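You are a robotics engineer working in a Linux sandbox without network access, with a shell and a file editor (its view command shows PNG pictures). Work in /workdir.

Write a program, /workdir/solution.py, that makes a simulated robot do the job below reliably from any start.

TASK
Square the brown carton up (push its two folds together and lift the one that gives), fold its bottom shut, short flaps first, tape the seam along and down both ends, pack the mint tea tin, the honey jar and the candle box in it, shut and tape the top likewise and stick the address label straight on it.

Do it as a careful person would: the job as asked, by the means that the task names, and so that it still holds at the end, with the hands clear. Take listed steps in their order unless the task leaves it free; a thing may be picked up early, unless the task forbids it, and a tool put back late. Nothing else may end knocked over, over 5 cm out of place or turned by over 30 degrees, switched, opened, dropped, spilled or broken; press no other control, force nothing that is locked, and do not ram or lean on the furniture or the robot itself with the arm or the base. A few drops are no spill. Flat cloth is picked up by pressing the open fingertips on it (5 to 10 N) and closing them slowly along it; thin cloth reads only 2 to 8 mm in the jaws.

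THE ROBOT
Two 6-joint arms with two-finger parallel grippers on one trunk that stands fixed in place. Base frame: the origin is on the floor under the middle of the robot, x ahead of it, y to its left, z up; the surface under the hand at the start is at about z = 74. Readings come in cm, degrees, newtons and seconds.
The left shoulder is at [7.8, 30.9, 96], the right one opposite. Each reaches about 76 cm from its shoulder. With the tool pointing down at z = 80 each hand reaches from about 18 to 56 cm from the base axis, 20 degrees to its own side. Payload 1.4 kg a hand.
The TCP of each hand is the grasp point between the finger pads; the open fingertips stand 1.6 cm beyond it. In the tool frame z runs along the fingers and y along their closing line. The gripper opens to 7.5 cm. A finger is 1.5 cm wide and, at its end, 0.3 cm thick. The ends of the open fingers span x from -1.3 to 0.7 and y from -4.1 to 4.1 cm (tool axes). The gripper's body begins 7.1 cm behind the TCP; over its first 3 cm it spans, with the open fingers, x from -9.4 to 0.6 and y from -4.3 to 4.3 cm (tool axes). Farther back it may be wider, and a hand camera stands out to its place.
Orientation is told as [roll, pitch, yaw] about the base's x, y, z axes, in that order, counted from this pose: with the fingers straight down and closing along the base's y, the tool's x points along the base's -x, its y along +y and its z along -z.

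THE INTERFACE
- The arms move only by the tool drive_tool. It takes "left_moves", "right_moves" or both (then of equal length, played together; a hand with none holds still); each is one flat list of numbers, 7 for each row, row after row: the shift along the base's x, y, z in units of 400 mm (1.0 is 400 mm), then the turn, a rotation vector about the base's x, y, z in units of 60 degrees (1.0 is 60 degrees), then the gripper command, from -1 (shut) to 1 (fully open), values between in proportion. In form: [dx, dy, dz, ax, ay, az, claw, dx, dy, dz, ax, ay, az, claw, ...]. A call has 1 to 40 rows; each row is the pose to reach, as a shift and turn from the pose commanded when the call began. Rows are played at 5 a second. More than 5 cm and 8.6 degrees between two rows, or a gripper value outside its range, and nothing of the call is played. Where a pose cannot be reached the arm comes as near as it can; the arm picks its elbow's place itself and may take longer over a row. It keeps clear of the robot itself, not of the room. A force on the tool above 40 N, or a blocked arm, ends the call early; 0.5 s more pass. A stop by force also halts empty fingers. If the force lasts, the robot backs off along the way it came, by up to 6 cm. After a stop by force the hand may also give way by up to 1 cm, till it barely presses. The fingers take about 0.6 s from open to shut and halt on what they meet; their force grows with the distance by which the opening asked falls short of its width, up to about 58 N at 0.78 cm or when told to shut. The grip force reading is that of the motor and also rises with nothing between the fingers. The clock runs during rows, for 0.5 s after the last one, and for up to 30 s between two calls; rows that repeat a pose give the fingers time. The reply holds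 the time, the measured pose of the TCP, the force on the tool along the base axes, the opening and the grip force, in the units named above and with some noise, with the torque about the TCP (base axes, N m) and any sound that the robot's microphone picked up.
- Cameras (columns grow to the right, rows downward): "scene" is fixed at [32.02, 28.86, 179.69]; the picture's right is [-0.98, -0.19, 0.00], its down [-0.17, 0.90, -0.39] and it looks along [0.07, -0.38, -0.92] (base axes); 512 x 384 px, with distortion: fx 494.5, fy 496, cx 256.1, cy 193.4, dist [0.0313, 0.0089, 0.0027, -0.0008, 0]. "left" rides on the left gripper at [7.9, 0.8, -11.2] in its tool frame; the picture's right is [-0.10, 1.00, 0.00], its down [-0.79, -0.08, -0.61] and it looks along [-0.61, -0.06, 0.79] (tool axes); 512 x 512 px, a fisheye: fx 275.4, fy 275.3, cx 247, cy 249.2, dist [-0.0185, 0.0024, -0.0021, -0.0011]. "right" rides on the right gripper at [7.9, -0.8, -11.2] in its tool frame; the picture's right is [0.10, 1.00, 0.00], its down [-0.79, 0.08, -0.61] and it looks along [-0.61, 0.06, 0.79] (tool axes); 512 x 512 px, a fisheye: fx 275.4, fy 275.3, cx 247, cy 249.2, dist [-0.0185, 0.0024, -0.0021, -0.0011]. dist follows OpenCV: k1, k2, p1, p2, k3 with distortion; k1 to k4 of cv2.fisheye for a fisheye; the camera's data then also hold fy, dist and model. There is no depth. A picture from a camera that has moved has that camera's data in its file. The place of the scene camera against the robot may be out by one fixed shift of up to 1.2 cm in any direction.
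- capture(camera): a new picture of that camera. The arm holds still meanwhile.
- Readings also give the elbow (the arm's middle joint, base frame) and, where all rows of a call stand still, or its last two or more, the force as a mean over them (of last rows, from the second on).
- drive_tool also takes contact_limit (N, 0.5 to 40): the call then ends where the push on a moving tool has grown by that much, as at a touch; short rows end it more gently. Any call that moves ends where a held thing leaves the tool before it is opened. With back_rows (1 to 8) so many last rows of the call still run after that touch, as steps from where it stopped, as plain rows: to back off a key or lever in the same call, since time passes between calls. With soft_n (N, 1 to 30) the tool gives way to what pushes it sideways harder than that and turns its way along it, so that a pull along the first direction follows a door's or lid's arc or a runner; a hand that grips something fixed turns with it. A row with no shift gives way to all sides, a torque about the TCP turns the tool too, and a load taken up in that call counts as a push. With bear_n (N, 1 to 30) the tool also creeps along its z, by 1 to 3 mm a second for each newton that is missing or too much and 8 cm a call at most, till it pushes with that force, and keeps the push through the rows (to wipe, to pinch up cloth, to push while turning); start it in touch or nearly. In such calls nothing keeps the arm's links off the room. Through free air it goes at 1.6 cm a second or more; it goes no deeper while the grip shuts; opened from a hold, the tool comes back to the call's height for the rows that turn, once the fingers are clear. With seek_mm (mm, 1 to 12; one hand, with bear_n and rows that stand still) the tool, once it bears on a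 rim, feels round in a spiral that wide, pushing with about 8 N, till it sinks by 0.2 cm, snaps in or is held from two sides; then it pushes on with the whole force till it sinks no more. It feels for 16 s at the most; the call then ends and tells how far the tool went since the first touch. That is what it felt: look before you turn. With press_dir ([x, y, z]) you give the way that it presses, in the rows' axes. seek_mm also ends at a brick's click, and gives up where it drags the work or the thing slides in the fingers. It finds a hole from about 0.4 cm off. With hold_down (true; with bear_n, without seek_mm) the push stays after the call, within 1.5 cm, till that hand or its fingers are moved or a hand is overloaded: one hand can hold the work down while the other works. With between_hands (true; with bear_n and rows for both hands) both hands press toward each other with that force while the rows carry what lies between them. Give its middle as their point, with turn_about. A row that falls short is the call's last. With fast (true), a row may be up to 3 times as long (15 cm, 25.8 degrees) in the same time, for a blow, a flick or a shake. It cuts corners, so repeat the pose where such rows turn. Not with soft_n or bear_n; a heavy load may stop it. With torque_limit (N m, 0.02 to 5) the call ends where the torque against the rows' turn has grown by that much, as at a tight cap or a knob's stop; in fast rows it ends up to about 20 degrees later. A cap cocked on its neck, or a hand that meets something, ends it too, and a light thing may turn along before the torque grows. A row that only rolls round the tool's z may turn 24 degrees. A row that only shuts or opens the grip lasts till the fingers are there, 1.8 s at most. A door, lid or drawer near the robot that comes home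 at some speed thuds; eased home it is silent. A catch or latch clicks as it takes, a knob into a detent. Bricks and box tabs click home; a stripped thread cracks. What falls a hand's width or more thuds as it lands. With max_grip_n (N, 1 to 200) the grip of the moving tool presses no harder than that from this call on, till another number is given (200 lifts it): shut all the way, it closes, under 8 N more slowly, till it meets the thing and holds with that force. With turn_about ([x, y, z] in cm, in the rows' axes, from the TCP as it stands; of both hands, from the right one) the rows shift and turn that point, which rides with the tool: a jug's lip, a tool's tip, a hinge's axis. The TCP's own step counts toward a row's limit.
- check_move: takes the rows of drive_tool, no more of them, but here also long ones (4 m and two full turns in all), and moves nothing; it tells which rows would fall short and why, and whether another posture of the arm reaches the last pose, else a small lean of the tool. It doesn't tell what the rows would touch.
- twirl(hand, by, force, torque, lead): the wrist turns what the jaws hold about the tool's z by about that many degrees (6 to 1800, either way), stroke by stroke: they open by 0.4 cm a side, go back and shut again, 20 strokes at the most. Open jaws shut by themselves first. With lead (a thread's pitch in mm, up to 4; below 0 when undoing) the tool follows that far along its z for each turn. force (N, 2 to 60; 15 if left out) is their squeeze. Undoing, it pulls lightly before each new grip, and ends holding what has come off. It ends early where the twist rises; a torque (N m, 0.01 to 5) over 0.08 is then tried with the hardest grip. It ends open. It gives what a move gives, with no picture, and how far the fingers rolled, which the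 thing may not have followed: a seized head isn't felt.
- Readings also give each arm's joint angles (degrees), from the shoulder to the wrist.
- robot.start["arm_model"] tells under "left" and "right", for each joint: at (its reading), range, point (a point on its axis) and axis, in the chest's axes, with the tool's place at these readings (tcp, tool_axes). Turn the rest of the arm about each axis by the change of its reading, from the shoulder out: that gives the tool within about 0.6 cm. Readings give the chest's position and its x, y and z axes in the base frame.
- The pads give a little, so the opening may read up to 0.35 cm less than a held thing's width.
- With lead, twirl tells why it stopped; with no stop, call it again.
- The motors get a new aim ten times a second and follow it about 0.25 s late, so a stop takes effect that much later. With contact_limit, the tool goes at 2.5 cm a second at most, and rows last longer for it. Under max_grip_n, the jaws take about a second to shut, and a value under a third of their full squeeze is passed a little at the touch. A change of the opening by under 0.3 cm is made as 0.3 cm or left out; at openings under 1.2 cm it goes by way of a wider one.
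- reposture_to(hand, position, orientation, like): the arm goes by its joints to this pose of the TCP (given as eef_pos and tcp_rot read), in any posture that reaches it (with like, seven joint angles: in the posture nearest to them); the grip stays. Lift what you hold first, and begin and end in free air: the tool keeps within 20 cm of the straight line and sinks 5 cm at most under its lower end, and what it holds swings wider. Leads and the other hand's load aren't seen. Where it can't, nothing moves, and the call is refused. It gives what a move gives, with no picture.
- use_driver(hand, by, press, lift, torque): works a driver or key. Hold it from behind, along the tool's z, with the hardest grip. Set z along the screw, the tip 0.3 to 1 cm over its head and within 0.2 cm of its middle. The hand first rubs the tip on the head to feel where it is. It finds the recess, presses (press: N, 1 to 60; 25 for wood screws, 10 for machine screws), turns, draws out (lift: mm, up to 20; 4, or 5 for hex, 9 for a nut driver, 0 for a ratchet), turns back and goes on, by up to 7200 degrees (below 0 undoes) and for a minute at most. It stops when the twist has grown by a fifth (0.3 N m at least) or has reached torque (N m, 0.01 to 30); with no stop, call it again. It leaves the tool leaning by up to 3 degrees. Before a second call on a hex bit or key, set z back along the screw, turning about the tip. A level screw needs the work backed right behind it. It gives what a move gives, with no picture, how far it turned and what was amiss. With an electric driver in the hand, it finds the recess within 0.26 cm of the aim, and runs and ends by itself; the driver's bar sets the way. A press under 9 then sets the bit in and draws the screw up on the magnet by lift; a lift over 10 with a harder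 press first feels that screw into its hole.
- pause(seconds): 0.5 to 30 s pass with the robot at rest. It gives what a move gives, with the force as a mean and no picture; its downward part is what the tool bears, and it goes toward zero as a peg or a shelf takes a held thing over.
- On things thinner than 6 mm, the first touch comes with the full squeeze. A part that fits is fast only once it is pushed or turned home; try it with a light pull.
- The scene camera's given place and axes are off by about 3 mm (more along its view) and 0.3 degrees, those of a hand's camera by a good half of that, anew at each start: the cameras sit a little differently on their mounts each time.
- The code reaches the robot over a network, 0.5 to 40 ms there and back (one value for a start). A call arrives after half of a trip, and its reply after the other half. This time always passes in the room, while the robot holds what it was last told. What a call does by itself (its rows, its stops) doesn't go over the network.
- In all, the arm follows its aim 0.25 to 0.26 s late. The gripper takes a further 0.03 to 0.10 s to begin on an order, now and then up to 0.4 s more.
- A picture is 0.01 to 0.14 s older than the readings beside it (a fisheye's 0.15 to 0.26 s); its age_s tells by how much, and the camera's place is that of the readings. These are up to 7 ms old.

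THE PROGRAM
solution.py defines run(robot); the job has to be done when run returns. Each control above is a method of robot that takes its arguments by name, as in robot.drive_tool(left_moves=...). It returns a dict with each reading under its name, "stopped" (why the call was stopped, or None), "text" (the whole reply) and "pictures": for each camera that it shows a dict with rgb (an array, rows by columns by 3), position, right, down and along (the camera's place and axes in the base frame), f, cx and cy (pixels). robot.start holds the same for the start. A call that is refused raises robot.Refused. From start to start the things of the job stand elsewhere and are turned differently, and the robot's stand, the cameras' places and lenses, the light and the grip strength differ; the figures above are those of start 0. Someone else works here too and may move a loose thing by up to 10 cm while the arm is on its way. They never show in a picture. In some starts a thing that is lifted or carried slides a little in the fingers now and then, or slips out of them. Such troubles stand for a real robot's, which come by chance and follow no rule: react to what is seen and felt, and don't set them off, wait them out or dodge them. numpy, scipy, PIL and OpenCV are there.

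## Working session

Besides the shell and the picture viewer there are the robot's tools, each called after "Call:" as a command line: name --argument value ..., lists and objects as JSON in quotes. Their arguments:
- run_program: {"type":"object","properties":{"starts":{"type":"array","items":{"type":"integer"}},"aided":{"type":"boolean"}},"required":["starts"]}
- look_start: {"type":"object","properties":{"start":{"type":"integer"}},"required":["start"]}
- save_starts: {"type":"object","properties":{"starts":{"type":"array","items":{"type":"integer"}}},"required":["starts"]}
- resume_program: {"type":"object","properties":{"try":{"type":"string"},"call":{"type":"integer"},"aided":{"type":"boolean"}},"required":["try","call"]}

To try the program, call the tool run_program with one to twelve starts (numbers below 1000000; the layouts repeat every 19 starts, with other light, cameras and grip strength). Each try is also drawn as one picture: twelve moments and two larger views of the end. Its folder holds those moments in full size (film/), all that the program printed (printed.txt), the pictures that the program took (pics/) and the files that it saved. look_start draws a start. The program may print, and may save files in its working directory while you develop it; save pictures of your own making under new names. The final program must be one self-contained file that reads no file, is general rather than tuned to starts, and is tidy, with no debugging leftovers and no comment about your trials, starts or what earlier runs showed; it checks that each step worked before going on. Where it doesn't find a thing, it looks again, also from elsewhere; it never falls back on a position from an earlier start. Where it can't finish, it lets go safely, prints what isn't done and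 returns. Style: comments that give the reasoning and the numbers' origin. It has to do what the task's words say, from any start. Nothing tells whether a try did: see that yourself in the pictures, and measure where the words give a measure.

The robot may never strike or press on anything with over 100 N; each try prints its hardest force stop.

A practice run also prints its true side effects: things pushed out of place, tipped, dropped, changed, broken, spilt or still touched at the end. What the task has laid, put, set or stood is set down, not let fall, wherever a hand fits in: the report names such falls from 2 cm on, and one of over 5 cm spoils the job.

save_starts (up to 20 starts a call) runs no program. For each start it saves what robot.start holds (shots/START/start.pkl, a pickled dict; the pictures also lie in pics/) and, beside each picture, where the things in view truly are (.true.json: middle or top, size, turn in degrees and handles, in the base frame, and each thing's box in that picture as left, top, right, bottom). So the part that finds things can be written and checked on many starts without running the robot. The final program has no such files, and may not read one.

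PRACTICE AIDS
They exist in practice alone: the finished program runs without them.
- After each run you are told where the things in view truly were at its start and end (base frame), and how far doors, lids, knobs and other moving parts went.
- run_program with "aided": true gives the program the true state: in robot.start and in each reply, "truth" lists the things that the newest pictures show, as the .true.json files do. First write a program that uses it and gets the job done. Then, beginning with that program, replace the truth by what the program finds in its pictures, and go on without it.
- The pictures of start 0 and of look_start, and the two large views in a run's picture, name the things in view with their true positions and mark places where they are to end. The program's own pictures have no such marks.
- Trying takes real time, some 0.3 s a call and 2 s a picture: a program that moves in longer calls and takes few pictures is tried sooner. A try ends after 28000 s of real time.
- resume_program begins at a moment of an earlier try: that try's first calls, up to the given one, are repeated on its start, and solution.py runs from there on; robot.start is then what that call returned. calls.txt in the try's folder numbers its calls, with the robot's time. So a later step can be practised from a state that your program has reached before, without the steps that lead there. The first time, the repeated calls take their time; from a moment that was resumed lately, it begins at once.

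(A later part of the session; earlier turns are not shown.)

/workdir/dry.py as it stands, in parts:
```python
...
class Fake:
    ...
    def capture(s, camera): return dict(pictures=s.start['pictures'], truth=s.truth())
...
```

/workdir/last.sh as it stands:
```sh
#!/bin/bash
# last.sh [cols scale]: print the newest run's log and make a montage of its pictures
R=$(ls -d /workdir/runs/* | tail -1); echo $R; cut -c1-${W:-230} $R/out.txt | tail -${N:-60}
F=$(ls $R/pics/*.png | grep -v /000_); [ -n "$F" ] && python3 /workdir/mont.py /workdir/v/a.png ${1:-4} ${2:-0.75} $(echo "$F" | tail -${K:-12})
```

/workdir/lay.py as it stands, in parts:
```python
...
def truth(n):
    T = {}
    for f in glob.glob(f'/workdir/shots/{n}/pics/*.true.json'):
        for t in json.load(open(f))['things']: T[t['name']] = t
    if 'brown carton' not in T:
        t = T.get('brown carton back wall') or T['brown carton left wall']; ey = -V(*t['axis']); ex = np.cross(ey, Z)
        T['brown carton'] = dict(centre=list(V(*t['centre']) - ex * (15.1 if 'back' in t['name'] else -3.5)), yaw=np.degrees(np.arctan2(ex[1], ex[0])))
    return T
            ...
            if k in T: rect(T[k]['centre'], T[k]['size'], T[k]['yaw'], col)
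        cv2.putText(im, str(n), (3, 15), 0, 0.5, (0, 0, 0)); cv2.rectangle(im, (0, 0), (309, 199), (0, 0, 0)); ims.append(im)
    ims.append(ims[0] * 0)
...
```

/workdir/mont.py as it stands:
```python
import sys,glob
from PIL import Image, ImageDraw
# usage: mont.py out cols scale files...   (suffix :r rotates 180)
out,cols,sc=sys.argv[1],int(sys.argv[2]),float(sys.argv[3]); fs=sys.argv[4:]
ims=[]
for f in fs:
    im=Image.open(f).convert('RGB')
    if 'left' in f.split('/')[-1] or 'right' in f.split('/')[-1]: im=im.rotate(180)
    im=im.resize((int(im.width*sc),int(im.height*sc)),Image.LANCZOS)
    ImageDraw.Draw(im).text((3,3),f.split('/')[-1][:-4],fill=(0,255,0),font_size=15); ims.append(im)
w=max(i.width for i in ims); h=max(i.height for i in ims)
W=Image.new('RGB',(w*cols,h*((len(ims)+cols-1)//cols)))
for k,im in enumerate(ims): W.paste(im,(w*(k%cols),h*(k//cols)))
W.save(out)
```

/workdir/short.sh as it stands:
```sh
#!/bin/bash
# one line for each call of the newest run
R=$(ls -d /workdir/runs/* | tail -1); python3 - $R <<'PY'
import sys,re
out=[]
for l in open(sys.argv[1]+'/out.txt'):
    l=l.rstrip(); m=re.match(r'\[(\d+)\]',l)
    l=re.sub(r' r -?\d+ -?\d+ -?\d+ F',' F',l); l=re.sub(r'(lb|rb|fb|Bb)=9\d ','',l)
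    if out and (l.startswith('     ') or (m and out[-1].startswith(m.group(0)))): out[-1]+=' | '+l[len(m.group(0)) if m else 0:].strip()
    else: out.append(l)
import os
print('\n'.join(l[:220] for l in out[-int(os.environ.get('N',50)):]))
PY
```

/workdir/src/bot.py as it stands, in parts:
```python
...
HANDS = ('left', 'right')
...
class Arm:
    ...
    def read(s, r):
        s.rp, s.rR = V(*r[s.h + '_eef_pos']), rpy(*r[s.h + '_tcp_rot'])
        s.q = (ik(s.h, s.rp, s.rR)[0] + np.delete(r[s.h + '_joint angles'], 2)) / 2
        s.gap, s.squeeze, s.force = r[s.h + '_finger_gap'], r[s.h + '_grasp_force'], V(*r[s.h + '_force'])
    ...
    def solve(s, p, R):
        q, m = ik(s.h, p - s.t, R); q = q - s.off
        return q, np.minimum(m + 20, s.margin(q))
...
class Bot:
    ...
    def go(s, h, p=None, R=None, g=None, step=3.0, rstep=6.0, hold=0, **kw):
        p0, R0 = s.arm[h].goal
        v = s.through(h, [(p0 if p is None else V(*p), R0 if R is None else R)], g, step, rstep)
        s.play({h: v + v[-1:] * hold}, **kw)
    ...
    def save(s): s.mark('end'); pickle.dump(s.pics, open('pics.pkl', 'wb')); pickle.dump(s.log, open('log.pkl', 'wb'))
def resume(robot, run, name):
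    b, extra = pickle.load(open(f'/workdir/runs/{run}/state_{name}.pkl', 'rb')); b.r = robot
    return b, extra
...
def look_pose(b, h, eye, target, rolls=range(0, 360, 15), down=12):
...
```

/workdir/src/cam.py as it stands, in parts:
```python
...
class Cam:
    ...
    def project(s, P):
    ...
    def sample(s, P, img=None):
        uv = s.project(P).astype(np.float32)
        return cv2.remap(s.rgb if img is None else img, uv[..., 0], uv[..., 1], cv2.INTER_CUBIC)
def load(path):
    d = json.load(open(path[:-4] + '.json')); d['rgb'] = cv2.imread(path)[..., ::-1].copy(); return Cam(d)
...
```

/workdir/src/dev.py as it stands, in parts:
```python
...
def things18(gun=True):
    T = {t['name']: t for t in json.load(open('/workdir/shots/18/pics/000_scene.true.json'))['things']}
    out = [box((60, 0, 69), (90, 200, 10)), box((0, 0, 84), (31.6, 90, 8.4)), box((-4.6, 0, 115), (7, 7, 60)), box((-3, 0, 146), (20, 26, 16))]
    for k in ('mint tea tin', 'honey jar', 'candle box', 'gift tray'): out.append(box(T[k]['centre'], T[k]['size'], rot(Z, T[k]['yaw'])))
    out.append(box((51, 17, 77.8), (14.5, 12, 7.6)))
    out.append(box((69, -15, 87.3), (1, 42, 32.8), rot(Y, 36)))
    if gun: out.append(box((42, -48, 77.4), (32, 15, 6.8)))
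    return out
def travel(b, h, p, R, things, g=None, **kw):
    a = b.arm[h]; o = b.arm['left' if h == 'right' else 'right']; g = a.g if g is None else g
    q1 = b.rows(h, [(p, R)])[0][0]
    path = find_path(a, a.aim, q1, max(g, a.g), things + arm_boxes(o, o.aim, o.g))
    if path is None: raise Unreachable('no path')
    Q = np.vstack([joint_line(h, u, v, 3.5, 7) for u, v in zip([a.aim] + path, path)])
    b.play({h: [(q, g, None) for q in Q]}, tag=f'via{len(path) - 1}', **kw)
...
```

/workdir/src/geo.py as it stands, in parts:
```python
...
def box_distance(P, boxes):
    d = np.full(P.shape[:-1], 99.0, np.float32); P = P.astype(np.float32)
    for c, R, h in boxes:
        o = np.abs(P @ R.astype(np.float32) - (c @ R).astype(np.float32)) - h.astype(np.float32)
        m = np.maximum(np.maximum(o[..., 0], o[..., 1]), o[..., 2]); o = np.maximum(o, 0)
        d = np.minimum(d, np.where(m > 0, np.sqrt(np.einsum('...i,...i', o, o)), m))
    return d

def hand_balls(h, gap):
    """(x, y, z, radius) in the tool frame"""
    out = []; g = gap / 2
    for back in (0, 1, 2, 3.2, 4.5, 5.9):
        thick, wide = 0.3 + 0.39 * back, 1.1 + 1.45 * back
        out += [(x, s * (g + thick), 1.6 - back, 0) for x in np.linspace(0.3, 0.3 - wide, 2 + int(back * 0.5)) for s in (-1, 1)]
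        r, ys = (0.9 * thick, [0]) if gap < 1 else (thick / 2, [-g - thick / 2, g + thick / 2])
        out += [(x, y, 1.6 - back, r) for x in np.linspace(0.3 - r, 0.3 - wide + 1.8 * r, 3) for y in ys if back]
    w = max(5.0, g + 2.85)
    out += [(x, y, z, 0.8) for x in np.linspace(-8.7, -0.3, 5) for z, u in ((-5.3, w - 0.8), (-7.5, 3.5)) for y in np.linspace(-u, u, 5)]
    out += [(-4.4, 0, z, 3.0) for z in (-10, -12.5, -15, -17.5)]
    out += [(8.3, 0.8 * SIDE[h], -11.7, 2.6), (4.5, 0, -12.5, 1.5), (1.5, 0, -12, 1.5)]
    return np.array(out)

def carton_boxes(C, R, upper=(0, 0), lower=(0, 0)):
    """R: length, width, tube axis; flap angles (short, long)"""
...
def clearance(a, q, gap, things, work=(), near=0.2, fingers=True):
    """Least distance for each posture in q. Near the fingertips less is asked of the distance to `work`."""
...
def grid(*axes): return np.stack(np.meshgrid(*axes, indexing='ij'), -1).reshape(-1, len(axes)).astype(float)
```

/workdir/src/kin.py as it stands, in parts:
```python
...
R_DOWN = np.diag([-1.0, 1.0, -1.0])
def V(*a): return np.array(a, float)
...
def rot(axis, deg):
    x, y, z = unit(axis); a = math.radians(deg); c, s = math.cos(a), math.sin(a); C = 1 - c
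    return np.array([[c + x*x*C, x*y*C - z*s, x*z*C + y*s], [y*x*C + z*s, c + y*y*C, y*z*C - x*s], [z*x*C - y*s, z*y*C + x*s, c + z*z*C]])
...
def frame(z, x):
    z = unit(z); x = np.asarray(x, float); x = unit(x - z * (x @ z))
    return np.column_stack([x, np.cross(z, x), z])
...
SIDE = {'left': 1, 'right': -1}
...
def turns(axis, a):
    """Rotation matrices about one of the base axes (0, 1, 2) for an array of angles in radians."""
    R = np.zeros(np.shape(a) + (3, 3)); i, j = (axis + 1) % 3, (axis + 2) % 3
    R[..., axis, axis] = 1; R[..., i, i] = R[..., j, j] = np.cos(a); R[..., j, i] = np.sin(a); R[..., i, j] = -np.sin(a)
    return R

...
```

```bash
cd /workdir && ./short.sh; ./last.sh 1 2 >/dev/null; python3 - <<'E'
import json,glob
for n in (0,18,5):
  for f in glob.glob(f'/workdir/shots/{n}/pics/*.true.json'):
    d=json.load(open(f)); print(n,[k for k in d if k!='things'], [ (k,d[k]) for k in d if k!='things'][:3] if 'scene' in f else '')
    for t in d['things']:
        if t['name'] in ('label feeder','address label') and 'scene' in f: print(t)
E
```

```text
[203]  r 49.8 -19.5 95.7 e 0.2 0.2 0.4 F -0 0 -2 | th=88 [43.0, -13.7, 89.5] -91.0 180
(np.float64(11.388275134989385), 0, -1, 20, np.float64(9.388275134989385))
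[204] via1 r 27.8 -13.7 93.3 e -0.2 -0.4 -0.4 F -1 3 -1
[205]  r 34.4 -13.9 90.9 e -0.3 -0.1 -0.1 F -2 1 1
[206]  r 34.4 -13.9 90.9 e -0.0 0.1 0.6 F 0 -0 1 gap 0.3 | ft=-14 th=88 [43.7, -13.6, 89.7] -92.0 177
[207]  r 46.2 -11.4 93.1 e 0.0 0.3 -0.4 F -5 -4 -4 gap 0.3 | ft=-2 th=88 [45.5, -10.5, 80.8] -70.0 91
[208]  r 46.2 -11.4 88.0 e 0.1 0.3 2.5 F 2 3 16 gap 0.3 | ft=5 th=88 [45.3, -10.9, 79.0] -70.0 86
[209]  r 46.2 -11.4 88.0 e -0.2 -0.1 -0.5 F -0 0 0
[210]  r 46.2 -11.4 95.0 e 0.5 0.3 -0.2 F -6 -3 -3 | th=88 [45.2, -10.9, 79.0] -70.0 90
[211] via0 r 25.0 -40.0 100.0 e -0.4 0.3 0.1 F 3 -1 2 | th=88 [45.2, -10.9, 79.0] -70.0 90
{'name': 'mint tea tin', 'centre': [31.5, 24.4, 78.0], 'size': [5.0, 5.0, 6.8], 'yaw': -90.0, 'tilt': 0, 'foot_top_z': [74.6, 81.4]}
{'name': 'honey jar', 'centre': [31.5, 17.0, 77.8], 'size': [5.0, 5.0, 6.4], 'yaw': -90.0, 'tilt': 0, 'foot_top_z': [74.6, 81.0]}
{'name': 'candle box', 'centre': [31.5, 9.6, 77.1], 'size': [9.0, 4.6, 5.0], 'yaw': 0.0, 'tilt': 0, 'foot_top_z': [74.6, 79.6]}
{'name': 'address label', 'centre': [49.4, 17.0, 81.5], 'size': [7.6, 11.4, 0.0], 'yaw': -90.0, 'tilt': 0, 'foot_top_z': [81.4, 81.6]}
{'name': 'label feeder', 'centre': [52.0, 17.0, 77.7], 'size': [12.0, 11.8, 7.5], 'yaw': -90.0, 'tilt': 0, 'foot_top_z': [74.0, 81.5]}
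{'name': 'brown carton inside', 'top': [38.0, -13.6, 74.8], 'size': [20.8, 13.8], 'yaw': -70.0}
MARK end call 212
0 ['time_s'] [('time_s', 0.0)]
{'name': 'address label', 'centre': [53.9, 17.1, 81.5], 'size': [7.6, 11.4, 0.0], 'yaw': -107.0, 'tilt': 0, 'foot_top_z': [81.4, 81.6], 'box': [115, 289, 188, 353]}
0 ['time_s'] 
0 ['time_s'] 
18 ['time_s'] [('time_s', 0.0)]
{'name': 'address label', 'centre': [49.4, 17.0, 81.5], 'size': [7.6, 11.4, 0.0], 'yaw': -90.0, 'tilt': 0, 'foot_top_z': [81.4, 81.6], 'box': [169, 116, 210, 160]}
18 ['time_s'] 
18 ['time_s'] 
5 ['time_s'] [('time_s', 0.0)]
{'name': 'address label', 'centre': [54.4, 15.8, 81.5], 'size': [7.6, 11.4, 0.0], 'yaw': -74.0, 'tilt': 0, 'foot_top_z': [81.4, 81.6], 'box': [196, 73, 246, 124]}
{'name': 'label feeder', 'centre': [56.9, 16.5, 77.7], 'size': [12.0, 11.8, 7.5], 'yaw': -74.0, 'tilt': 0, 'foot_top_z': [74.0, 81.5], 'box': [195, 61, 258, 129]}
5 ['time_s'] 
5 ['time_s'] 
```

View /workdir/v/a.png

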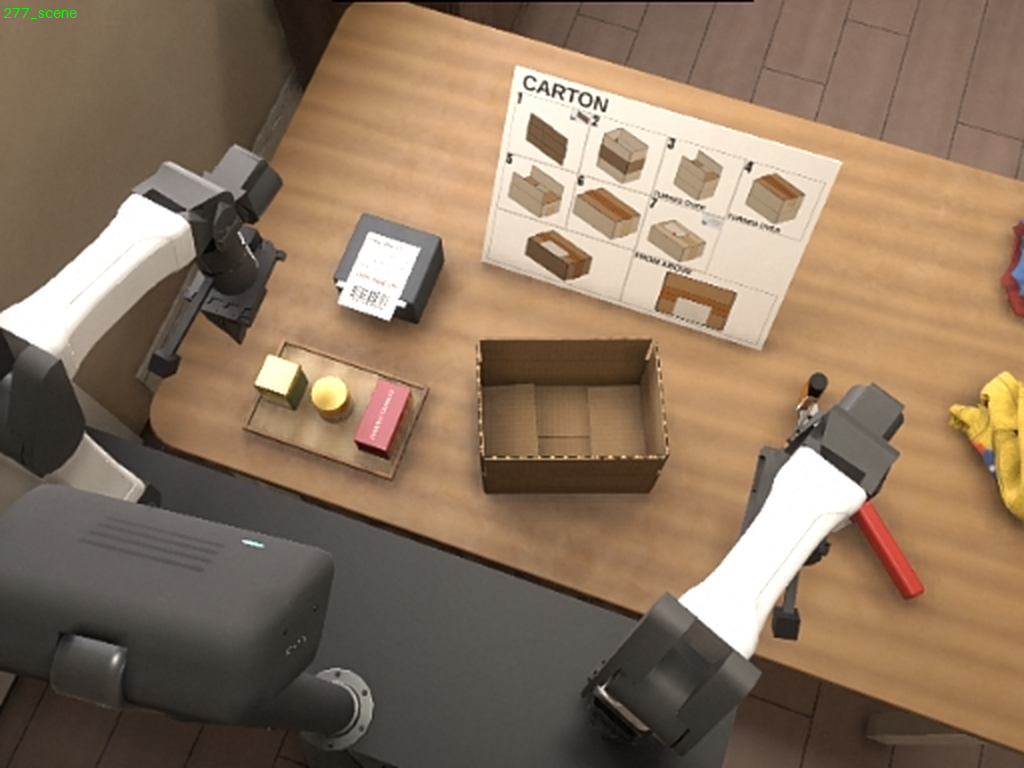

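```bash
cd /workdir && python3 - <<'E'
s=open('lay.py').read()
s=s.replace("        cv2.putText(im, str(n)","        for y in (30, -30): cv2.circle(im, px((6, y)), int(47 * S), (200, 200, 255))\n        cv2.putText(im, str(n)")
open('lay.py','w').write(s)
E
python3 lay.py; python3 - <<'E'
import sys; sys.path.insert(0,'/workdir'); sys.path.insert(0,'/workdir/src')
from lay import *
for n in range(19):
    T=truth(n); f=lambda k: '%5.1f %5.1f %4d'%(*T[k]['centre'][:2],T[k]['yaw']) if k in T else ' '*16
    print('%2d'%n,' | '.join(f(k) for k in ('brown carton','gift tray','mint tea tin','honey jar','candle box','address label','red tape gun','leaflet')))
E
```

```text
 0  40.9 -18.6  -93 |  34.4   9.1  -92 |  34.6  16.5  -92 |  34.4   9.1  -92 |  34.1   1.7   -2 |  53.9  17.1 -107 |  44.3 -52.2   -7 |                 
 1  33.1 -18.0 -116 |  28.1  13.2  -75 |  26.2  20.3  -75 |  28.1  13.2  -75 |  30.0   6.0   15 |  45.9   7.9  -99 |                  |  67.0 -26.2 -100
 2  33.2 -12.8  -94 |  27.5  13.1   95 |  28.1   5.7   95 |  27.5  13.1   95 |  26.8  20.5 -175 |  42.4  10.8  -73 |                  |                 
 3  37.5 -16.0  -90 |  30.4  10.1   95 |  31.1   2.7   95 |  30.4  10.1   95 |  29.7  17.5 -175 |  49.4  12.0  -90 |                  |                 
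 4  39.3 -21.0  -99 |  36.0   8.1  -81 |  34.9  15.4  -81 |  36.0   8.1  -81 |  37.1   0.8    9 |  54.2   9.6  -85 |                  |                 
 5  43.8 -11.3  -76 |  37.8  26.3   79 |  36.4  19.0   79 |  37.8  26.3   79 |  39.2  33.6  169 |  54.4  15.8  -74 |                  |                 
 6  49.6 -23.1  -91 |  34.5  16.4  -97 |  35.4  23.8  -97 |  34.5  16.4  -97 |  33.5   9.1   -7 |  48.7   3.5  -83 |                  |  76.8 -26.5  -93
 7  29.7 -19.0  -93 |  28.8  17.1  114 |  31.7  10.4  114 |  28.8  17.1  114 |  25.8  23.9 -156 |  44.7   3.8  -92 |                  |                 
 8  34.5 -19.7 -119 |  27.4  12.1  -85 |  26.8  19.5  -85 |  27.4  12.1  -85 |  28.1   4.8    5 |  43.6   6.5  -94 |                  |  65.5  -7.0  -90
 9  34.6 -24.7 -117 |  26.8  13.2   96 |  27.6   5.9   96 |  26.8  13.2   96 |  26.0  20.6 -174 |  44.8  10.1  -92 |                  |  62.2 -22.2  -92
10  44.2 -20.5  -89 |  37.9   6.1    1 |  30.5   5.9    1 |  37.9   6.1    1 |  45.3   6.2   91 |  55.4  10.3  -78 |  43.2 -54.5   18 |                 
11  33.3 -10.8 -102 |  25.4  24.0  -98 |  26.4  31.3  -98 |  25.4  24.0  -98 |  24.5  16.6   -8 |  41.7  19.3  -65 |                  |                 
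12  35.8  -4.8  -92 |  34.3  21.2  -75 |  32.3  28.3  -75 |  34.3  21.2  -75 |  36.2  14.1   15 |  49.5  25.7  -84 |                  |                 
13  39.9 -14.6 -107 |  34.1  16.3  -64 |  30.8  22.9  -64 |  34.1  16.3  -64 |  37.3   9.6   26 |  50.8  13.4  -85 |                  |                 
14  27.3 -21.2  -84 |  28.8  10.8   82 |  27.8   3.5   82 |  28.8  10.8   82 |  29.9  18.2  172 |  44.9  10.5  -87 |                  |                 
15  41.7 -20.1  -90 |                  |  37.3   1.5   86 |  37.8   8.8   86 |  38.2  16.2  176 |  55.2   7.8 -115 |                  |                 
16  32.5 -11.0  -90 |  26.5  17.0  -90 |  26.5  24.4  -90 |  26.5  17.0  -90 |  26.5   9.6    0 |  44.4  17.0  -90 |                  |                 
17  49.4 -17.7  -72 |  43.0   9.2  177 |  50.4   8.8  177 |  43.0   9.2  177 |  35.6   9.6  -93 |  61.5  13.9  -84 |                  |                 
18  40.7  -8.1  -85 |  31.5  17.0  -90 |  31.5  24.4  -90 |  31.5  17.0  -90 |  31.5   9.6    0 |  49.4  17.0  -90 |                  |  69.0 -15.0  -90
```

View /workdir/v/a.png

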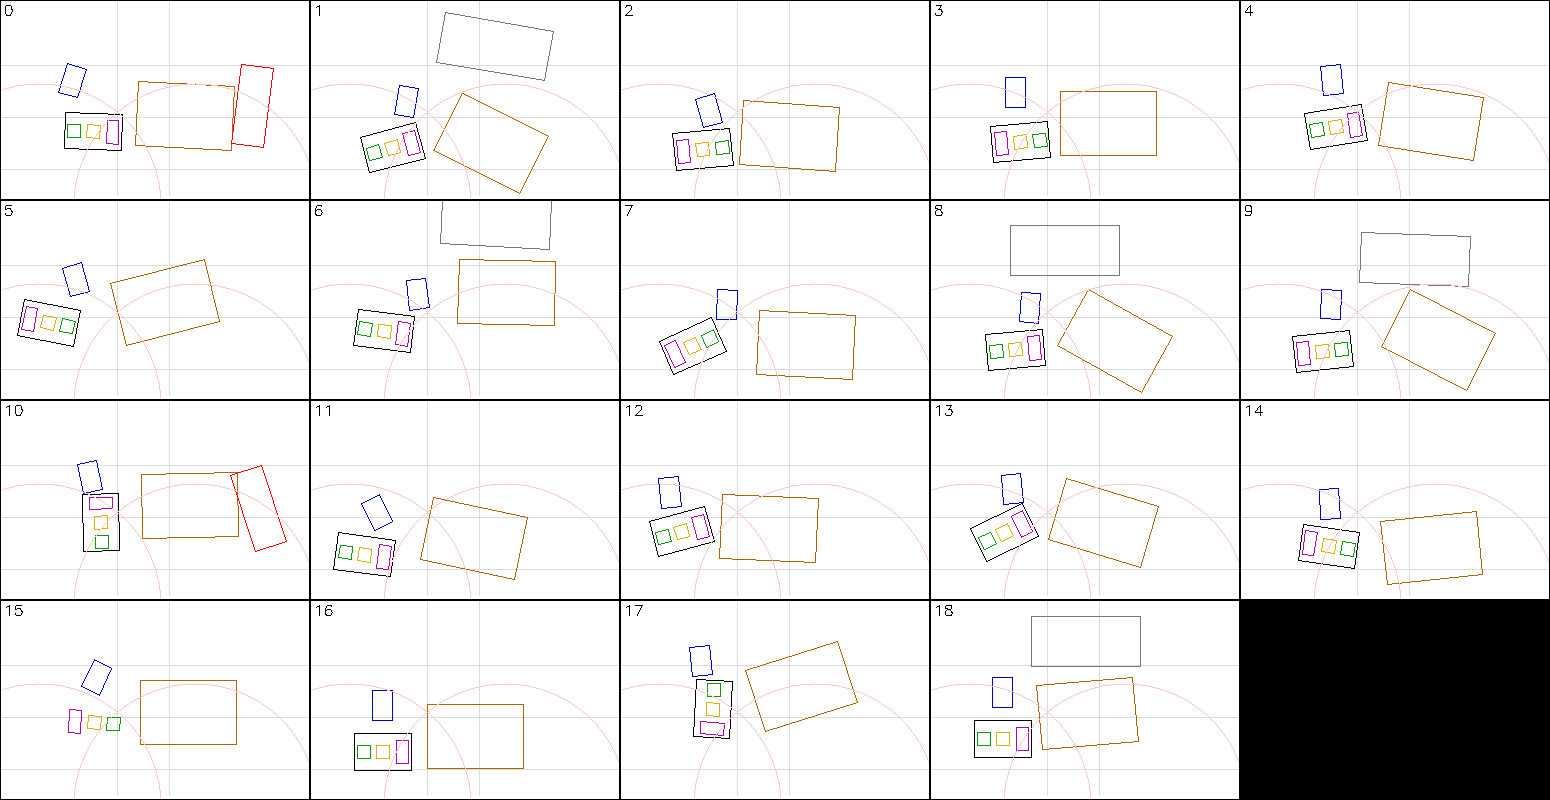

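```bash
cd /workdir && cat > t.py <<'E'
import sys; sys.path.insert(0,'src')
from dev import *
import cv2
c=pickle.load(open('runs/066_start18/pics.pkl','rb'))[-1]; out=[]
for h in HANDS:
    (p,R),gap,q=c.hands[h]; S=6
    u0=c.project(p+R@V(0,0,-8)).round().astype(int)-50; print(h,np.linalg.norm(p+R@V(8,0,-11)-c.p), gap)
    im=cv2.resize(cv2.copyMakeBorder(c.rgb,60,60,60,60,0)[u0[1]+60:u0[1]+160,u0[0]+60:u0[0]+160,::-1],None,fx=S,fy=S,interpolation=cv2.INTER_CUBIC)
    im=(255*(im/255.)**0.6).astype(np.uint8)
    for x,y,z,r in hand_balls(h,gap):
        P=p+R@V(x,y,z); u=(c.project(P)-u0+0.5)*S
        if r==0 or x>1: cv2.circle(im,tuple(u.round().astype(int)),max(1,int(r*c.f[0]/((P-c.p)@c.R[:,2])*S)),(0,255,0),1)
    out.append(im)
cv2.imwrite('v/a.png',np.hstack(out))
E
python3 t.py
```

```text
left 112.81559815375608 0.0
right 100.9308556711815 3.0
```

View /workdir/v/a.png

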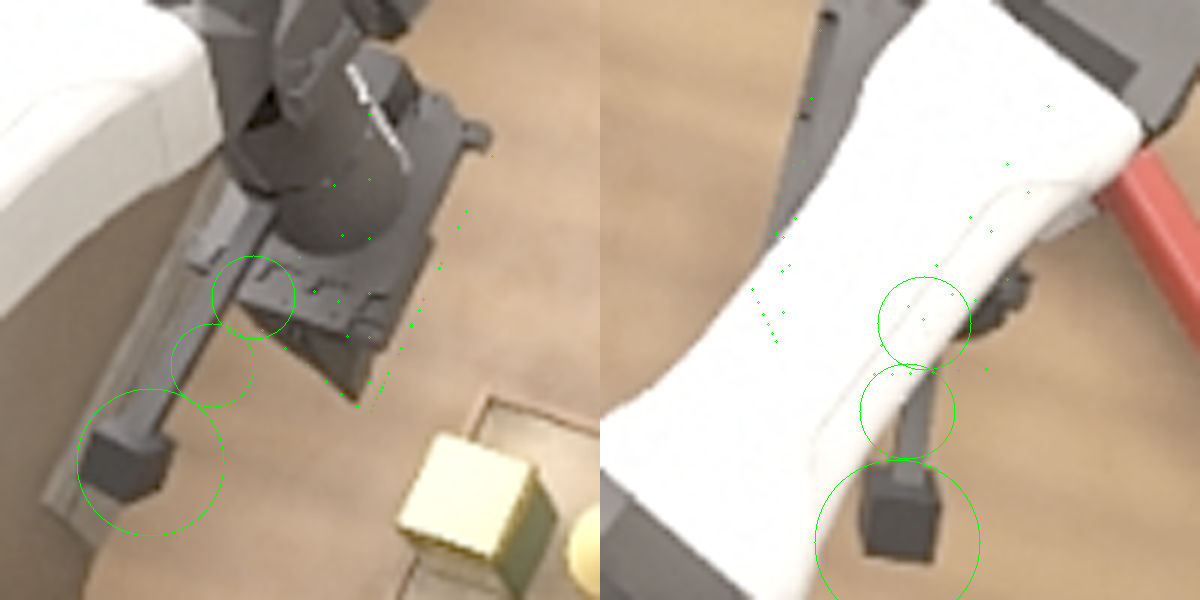

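```bash
cd /workdir && python3 - <<'E'
s=open('src/geo.py').read()
s=s.replace("w = max(5.0, g + 2.85)","w = max(4.4, g + 2.7)").replace("out += [(8.3, 0.8 * SIDE[h], -11.7, 2.6), (4.5, 0, -12.5, 1.5), (1.5, 0, -12, 1.5)]","out += [(8.6, 0.8 * SIDE[h], -12.1, 1.9), (5.2, 0.5 * SIDE[h], -12, 1.1), (2, 0.3 * SIDE[h], -11.6, 1.1)]")
open('src/geo.py','w').write(s)
E
cat > t.py <<'E'
import sys; sys.path.insert(0,'src')
from dev import *
b,e=resume(None,'066_start18','end'); a=b.arm['left']; a.off*=0; a.t*=0
G=grid(range(0,360,15),range(-40,41,5),range(-25,26,5)); ps,lam,tau=np.radians(G).T
Rs=turns(2,ps)@turns(0,tau)@turns(1,-lam)@R_DOWN   # lam>0: camera up
assert (Rs[G[:,1]>0][:,2,0]>0).all()
for name,top,gap in (('tin',82.0,5.8),('candle',80.2,5.4)):
  B=hand_balls('left',gap)
  for sp in ((0,0),(0,-35),(-35,-35),(-60,-35)):
    W=carton_boxes(V(0,0,79),np.eye(3),sp,(90,90))[:]
    W=[w for i,w in enumerate(W) if i%3!=2]; line=''
    for u,v in ((-7.5,-3.3),(-7.5,0),(-4,-3.3),(-4,0),(0,-3.3),(0,0),(3,0),(6,0)):
        p=V(u,v,top+0.6)+Z*2.5*np.abs(np.sin(tau))[:,None]
        P=p[:,None]+B[:,:3]@Rs.transpose(0,2,1)
        c=np.min([(box_distance(P+Z*d,W)-B[:,3]).min(1) for d in (0,2,4)],0)
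        res=[]
        for tilt in (0,15,25):
            ok=(c>0.8)&(np.abs(G[:,2])<=tilt); best=0
            for az in (-30,0,30) if ok.any() else ():
              for r in range(66,36,-2):
                Rc=rot(Z,-55+az); C=V(6,30,0)+rot(Z,-55)@X*r
                if (a.solve(C+p[ok]@Rc.T,Rc@Rs[ok])[1]>4).any(): best=max(best,r); break
            res.append(best)
        line+=' (%g,%g) %d/%d/%d'%(u,v,*res)
    print(name,sp,line)
E
python3 t.py
```

```text
Traceback (most recent call last):
  File "/workdir/t.py", line 6, in <module>
    assert (Rs[G[:,1]>0][:,2,0]>0).all()
           ~~~~~~~~~~~~~~~~~~~~~~~~~~~^^
AssertionError
```

```bash
cd /workdir && sed -i 's/turns(1,-lam)/turns(1,lam)/' t.py && python3 t.py
```

```text
tin (0, 0)  (-7.5,-3.3) 0/0/0 (-7.5,0) 60/60/60 (-4,-3.3) 58/58/58 (-4,0) 54/58/58 (0,-3.3) 54/60/64 (0,0) 48/50/62 (3,0) 0/0/58 (6,0) 0/0/56
tin (0, -35)  (-7.5,-3.3) 0/54/54 (-7.5,0) 60/62/64 (-4,-3.3) 58/60/62 (-4,0) 54/62/62 (0,-3.3) 54/60/64 (0,0) 54/58/62 (3,0) 48/56/60 (6,0) 0/52/60
tin (-35, -35)  (-7.5,-3.3) 0/58/60 (-7.5,0) 64/66/66 (-4,-3.3) 58/66/66 (-4,0) 58/62/64 (0,-3.3) 54/60/64 (0,0) 56/60/62 (3,0) 58/60/62 (6,0) 58/58/60
tin (-60, -35)  (-7.5,-3.3) 0/58/66 (-7.5,0) 66/66/66 (-4,-3.3) 58/66/66 (-4,0) 62/66/66 (0,-3.3) 54/60/64 (0,0) 58/62/64 (3,0) 58/62/64 (6,0) 58/58/60
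candle (0, 0)  (-7.5,-3.3) 0/52/56 (-7.5,0) 52/56/56 (-4,-3.3) 0/50/52 (-4,0) 46/52/52 (0,-3.3) 0/46/48 (0,0) 46/50/50 (3,0) 0/0/0 (6,0) 0/0/0
candle (0, -35)  (-7.5,-3.3) 46/54/56 (-7.5,0) 52/56/58 (-4,-3.3) 54/58/58 (-4,0) 46/52/52 (0,-3.3) 52/58/62 (0,0) 46/54/60 (3,0) 0/54/60 (6,0) 0/0/60
candle (-35, -35)  (-7.5,-3.3) 46/54/62 (-7.5,0) 54/60/62 (-4,-3.3) 54/64/64 (-4,0) 52/56/56 (0,-3.3) 52/58/62 (0,0) 54/56/60 (3,0) 56/58/60 (6,0) 58/60/60
candle (-60, -35)  (-7.5,-3.3) 46/54/62 (-7.5,0) 60/66/66 (-4,-3.3) 54/64/64 (-4,0) 58/62/62 (0,-3.3) 52/58/62 (0,0) 56/60/60 (3,0) 56/58/60 (6,0) 58/60/60
```

```bash
cd /workdir && cat > src/exp.py <<'E'
from dev import *
def run(robot):
    b, e = resume(robot, '066_start18', 'end')
    try:
        h = 'left'; T = things18(True) + carton_boxes(V(38, -13.6, 79), rot(Z, -70), (0, 0))
        for eye, tg in (((36, 30, 92), (46, 17, 81)), ((47, 33, 84), (46, 17, 80)), ((34, 17, 98), (47, 17, 81))):
            best = (-99,)
            for r in range(0, 360, 15):
                for d in (0, 15, 30):
                    P = look_pose(b, h, eye, tg, [r], d)
                    if len(P):
                        q, m = b.arm[h].solve(*P); best = max(best, (min(m, 10) / 5 + min(clearance(b.arm[h], q, 7.5, T)[0], 3) * 3 + r * 1e-4 + d * 1e-6, P))
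            print(best[0])
            if best[0] > 7: travel(b, h, *best[1], T, g=7.5); b.go(h, hold=2); b.capture(h)
    finally: b.save()
E
python3 dry.py
```

```text
11.03303
10.702904766634049
11.033
MARK end call 221
DRY OK
```

Call:
resume_program --try "066_start18" --call 212 --aided true

```text
start 18: the program ran to its end; ended at 483 s after 9 calls; force stops 0; side effects: none; picture: runs/067_start18/film.png
truly, at the start (base frame, cm): brown carton middle [40.7, -8.1, 74.2], turned -85.0 degrees; mint tea tin middle [31.5, 24.4, 78.0], turned -90.0 degrees; brown carton inside top [36.5, -8.5, 81.8], turned -85.0 degrees; honey jar middle [31.5, 17.0, 77.8], turned -90.0 degrees; candle box middle [31.5, 9.6, 77.1], turned 0.0 degrees; address label middle [49.4, 17.0, 81.5], turned -90.0 degrees; brown carton front bottom flap middle [32.1, -8.8, 74.2], turned to 0.0 degrees (shut 90.0, open 0.0); brown carton left bottom flap middle [32.2, -5.3, 74.8], turned to 0.0 degrees (shut 90.0, open 0.0); brown carton left wall middle [40.4, -4.6, 74.8], turned to 2.0 degrees (shut 90.0, open 0.0); brown carton back bottom flap middle [33.3, -23.8, 75.1], turned to 0.0 degrees (shut 90.0, open 0.0); brown carton back wall middle [41.9, -23.1, 75.1], turned to 178.0 degrees (shut 90.0, open 0.0); brown carton left top flap middle [48.7, -4.0, 74.8], turned to 0.0 degrees (shut 90.0, open 0.0); brown carton front top flap middle [49.3, -7.4, 74.2], turned to 0.0 degrees (shut 90.0, open 0.0); brown carton back top flap middle [50.5, -22.4, 75.1], turned to 0.0 degrees (shut 90.0, open 0.0); gift tray middle [31.5, 17.0, 74.7], turned -90.0 degrees; leaflet middle [69.0, -15.0, 87.3], turned -90.0 degrees
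truly, at the end (base frame, cm): brown carton middle [45.2, -10.9, 79.0], turned -70.0 degrees; mint tea tin middle [31.5, 24.4, 78.0], turned -90.0 degrees; brown carton inside top [38.0, -13.6, 74.8], turned -70.0 degrees; honey jar middle [31.5, 17.0, 77.8], turned -90.0 degrees; candle box middle [31.5, 9.6, 77.1], turned 0.0 degrees; address label middle [49.4, 17.0, 81.5], turned -90.0 degrees; label feeder middle [52.0, 17.0, 77.7], turned -90.0 degrees; gift tray middle [31.5, 17.0, 74.7], turned -90.0 degrees; brown carton left top flap middle [34.3, -3.4, 87.2], turned to 1.3 degrees (shut 90.0, open 0.0); brown carton left wall middle [34.2, -3.3, 79.0], turned to 87.5 degrees (shut 90.0, open 0.0); brown carton right top flap middle [41.9, -24.4, 87.2], turned to -0.0 degrees (shut 90.0, open 0.0); brown carton back top flap middle [31.0, -16.7, 87.6], turned to 1.1 degrees (shut 90.0, open 0.0); brown carton left bottom flap middle [35.7, -6.9, 74.9], turned to 95.7 degrees (shut 90.0, open 0.0); brown carton front top flap middle [45.2, -10.9, 87.6], turned to 0.2 degrees (shut 90.0, open 0.0); brown carton right wall middle [41.9, -24.4, 79.0], turned to 87.5 degrees (shut 90.0, open 0.0); red tape gun middle [41.9, -50.5, 76.9], turned 46.0 degrees
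truly, parts that move: brown carton front bottom flap turns from 90 (shut) to 0 (open) degrees: 0 at the start, 0 to 90.4 on the way, 90.3 at the end; brown carton left bottom flap turns from 90 (shut) to 0 (open) degrees: 0 at the start, 0 to 97.5 on the way, 95.7 at the end; brown carton left wall turns from 90 (shut) to 0 (open) degrees: 2 at the start, 2 to 87.5 on the way, 87.5 at the end; brown carton back bottom flap turns from 90 (shut) to 0 (open) degrees: 0 at the start, 0 to 90.4 on the way, 90.4 at the end; brown carton back wall turns from 90 (shut) to 0 (open) degrees: 178 at the start, 92.5 to 178 on the way, 92.5 at the end; brown carton left top flap turns from 90 (shut) to 0 (open) degrees: 0 at the start, 0 to 1.3 on the way, 1.3 at the end; brown carton front top flap turns from 90 (shut) to 0 (open) degrees: 0 at the start, -14.1 to 4.6 on the way, 0.2 at the end; brown carton back top flap turns from 90 (shut) to 0 (open) degrees: 0 at the start, 0 to 1.1 on the way, 1.1 at the end
wall 12
```

```bash
cd /workdir && ./short.sh; cat > t.py <<'E'
import sys,glob; sys.path.insert(0,'src')
from dev import *
import cv2
out=[]
for c in pickle.load(open(sorted(glob.glob('runs/*'))[-1]+'/pics.pkl','rb')):
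    R=frame(V(47,17,80)-c.p,np.cross(V(47,17,80)-c.p,Z)); d=np.linalg.norm(V(47,17,80)-c.p); g=np.linspace(-11,11,520)
    P=V(47,17,80)+g[None,:,None]*R[:,0]+g[:,None,None]*R[:,1]; out.append(c.sample(P)[...,::-1])
cv2.imwrite('v/a.png',np.hstack(out))
E
python3 t.py
```

```text
11.03303
[213] via0 l 38.9 17.2 87.9 e -0.4 0.2 -0.5 F 4 -1 -1
[214]  l 38.9 17.2 87.9 e -0.1 -0.0 -0.2 F 3 -1 -1
10.702904766634049
[216] via0 l 46.2 19.7 87.2 e 0.5 0.5 -0.6 F -6 -2 0
[217]  l 46.2 19.7 87.2 e 0.1 0.4 -0.1 F -5 -3 0
11.033
[219] via1 l 42.1 17.5 86.9 e -0.3 -0.0 -0.2 F -1 -0 2
[220]  l 42.1 17.5 86.9 e -0.2 -0.1 -0.3 F 1 1 2
MARK end call 221
```

View /workdir/v/a.png

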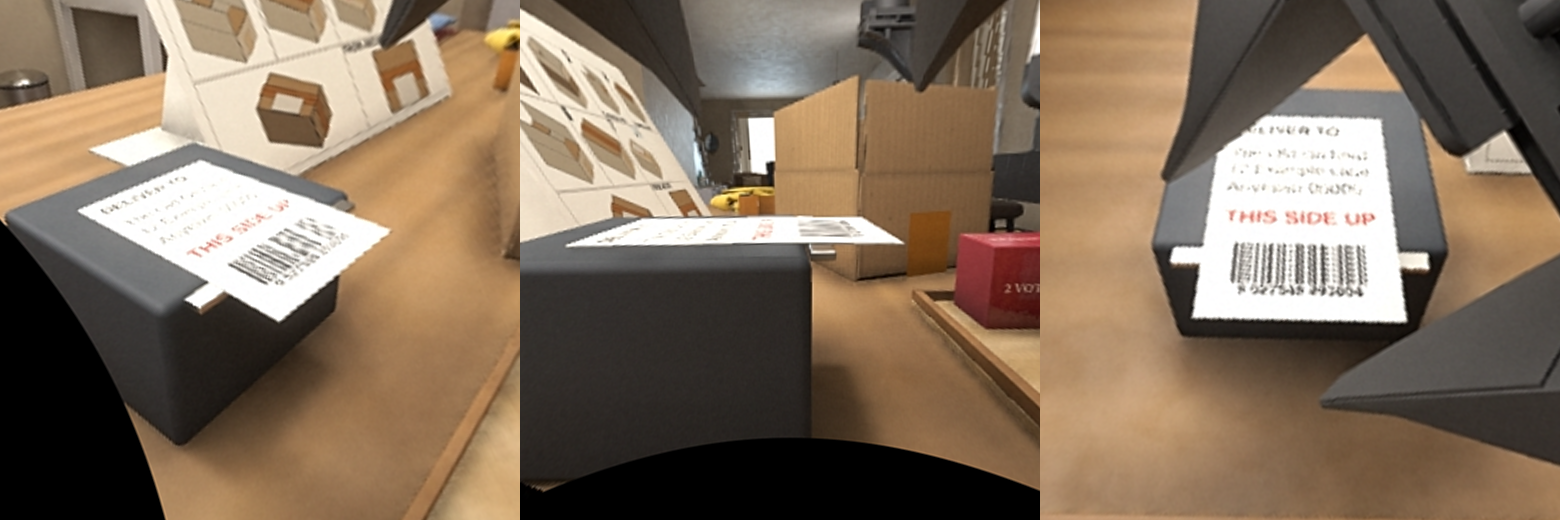

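```bash
cd /workdir && ls pics v; cat > t.py <<'E'
import sys,glob; sys.path.insert(0,'src')
from dev import *
import cv2
best=[]
for run in ('004_start18','004_start37'):
  for pic,lg in pickle.load(open(f'runs/{run}/pics.pkl','rb'))[1:]:
    c=Cam(pic); u=c.project(V(63,-25,79)); best.append((np.linalg.norm(c.p-V(63,-25,79))+ (0 if abs(u-256).max()<170 else 99),len(best),c))
best.sort(); out=[]
up=V(math.sin(0.63),0,math.cos(0.63))
for d,i,c in best[:3]:
    P=V(59.3,-15,74)+np.linspace(22,-3,400)[:,None,None]*up+np.linspace(24,-24,768)[None,:,None]*Y; out.append(c.sample(P)[...,::-1])
cv2.imwrite('v/a.png',np.vstack(out))
E
python3 t.py
```

```text
pics:

v:
a.png
all0.png
all1.png
b.png
```

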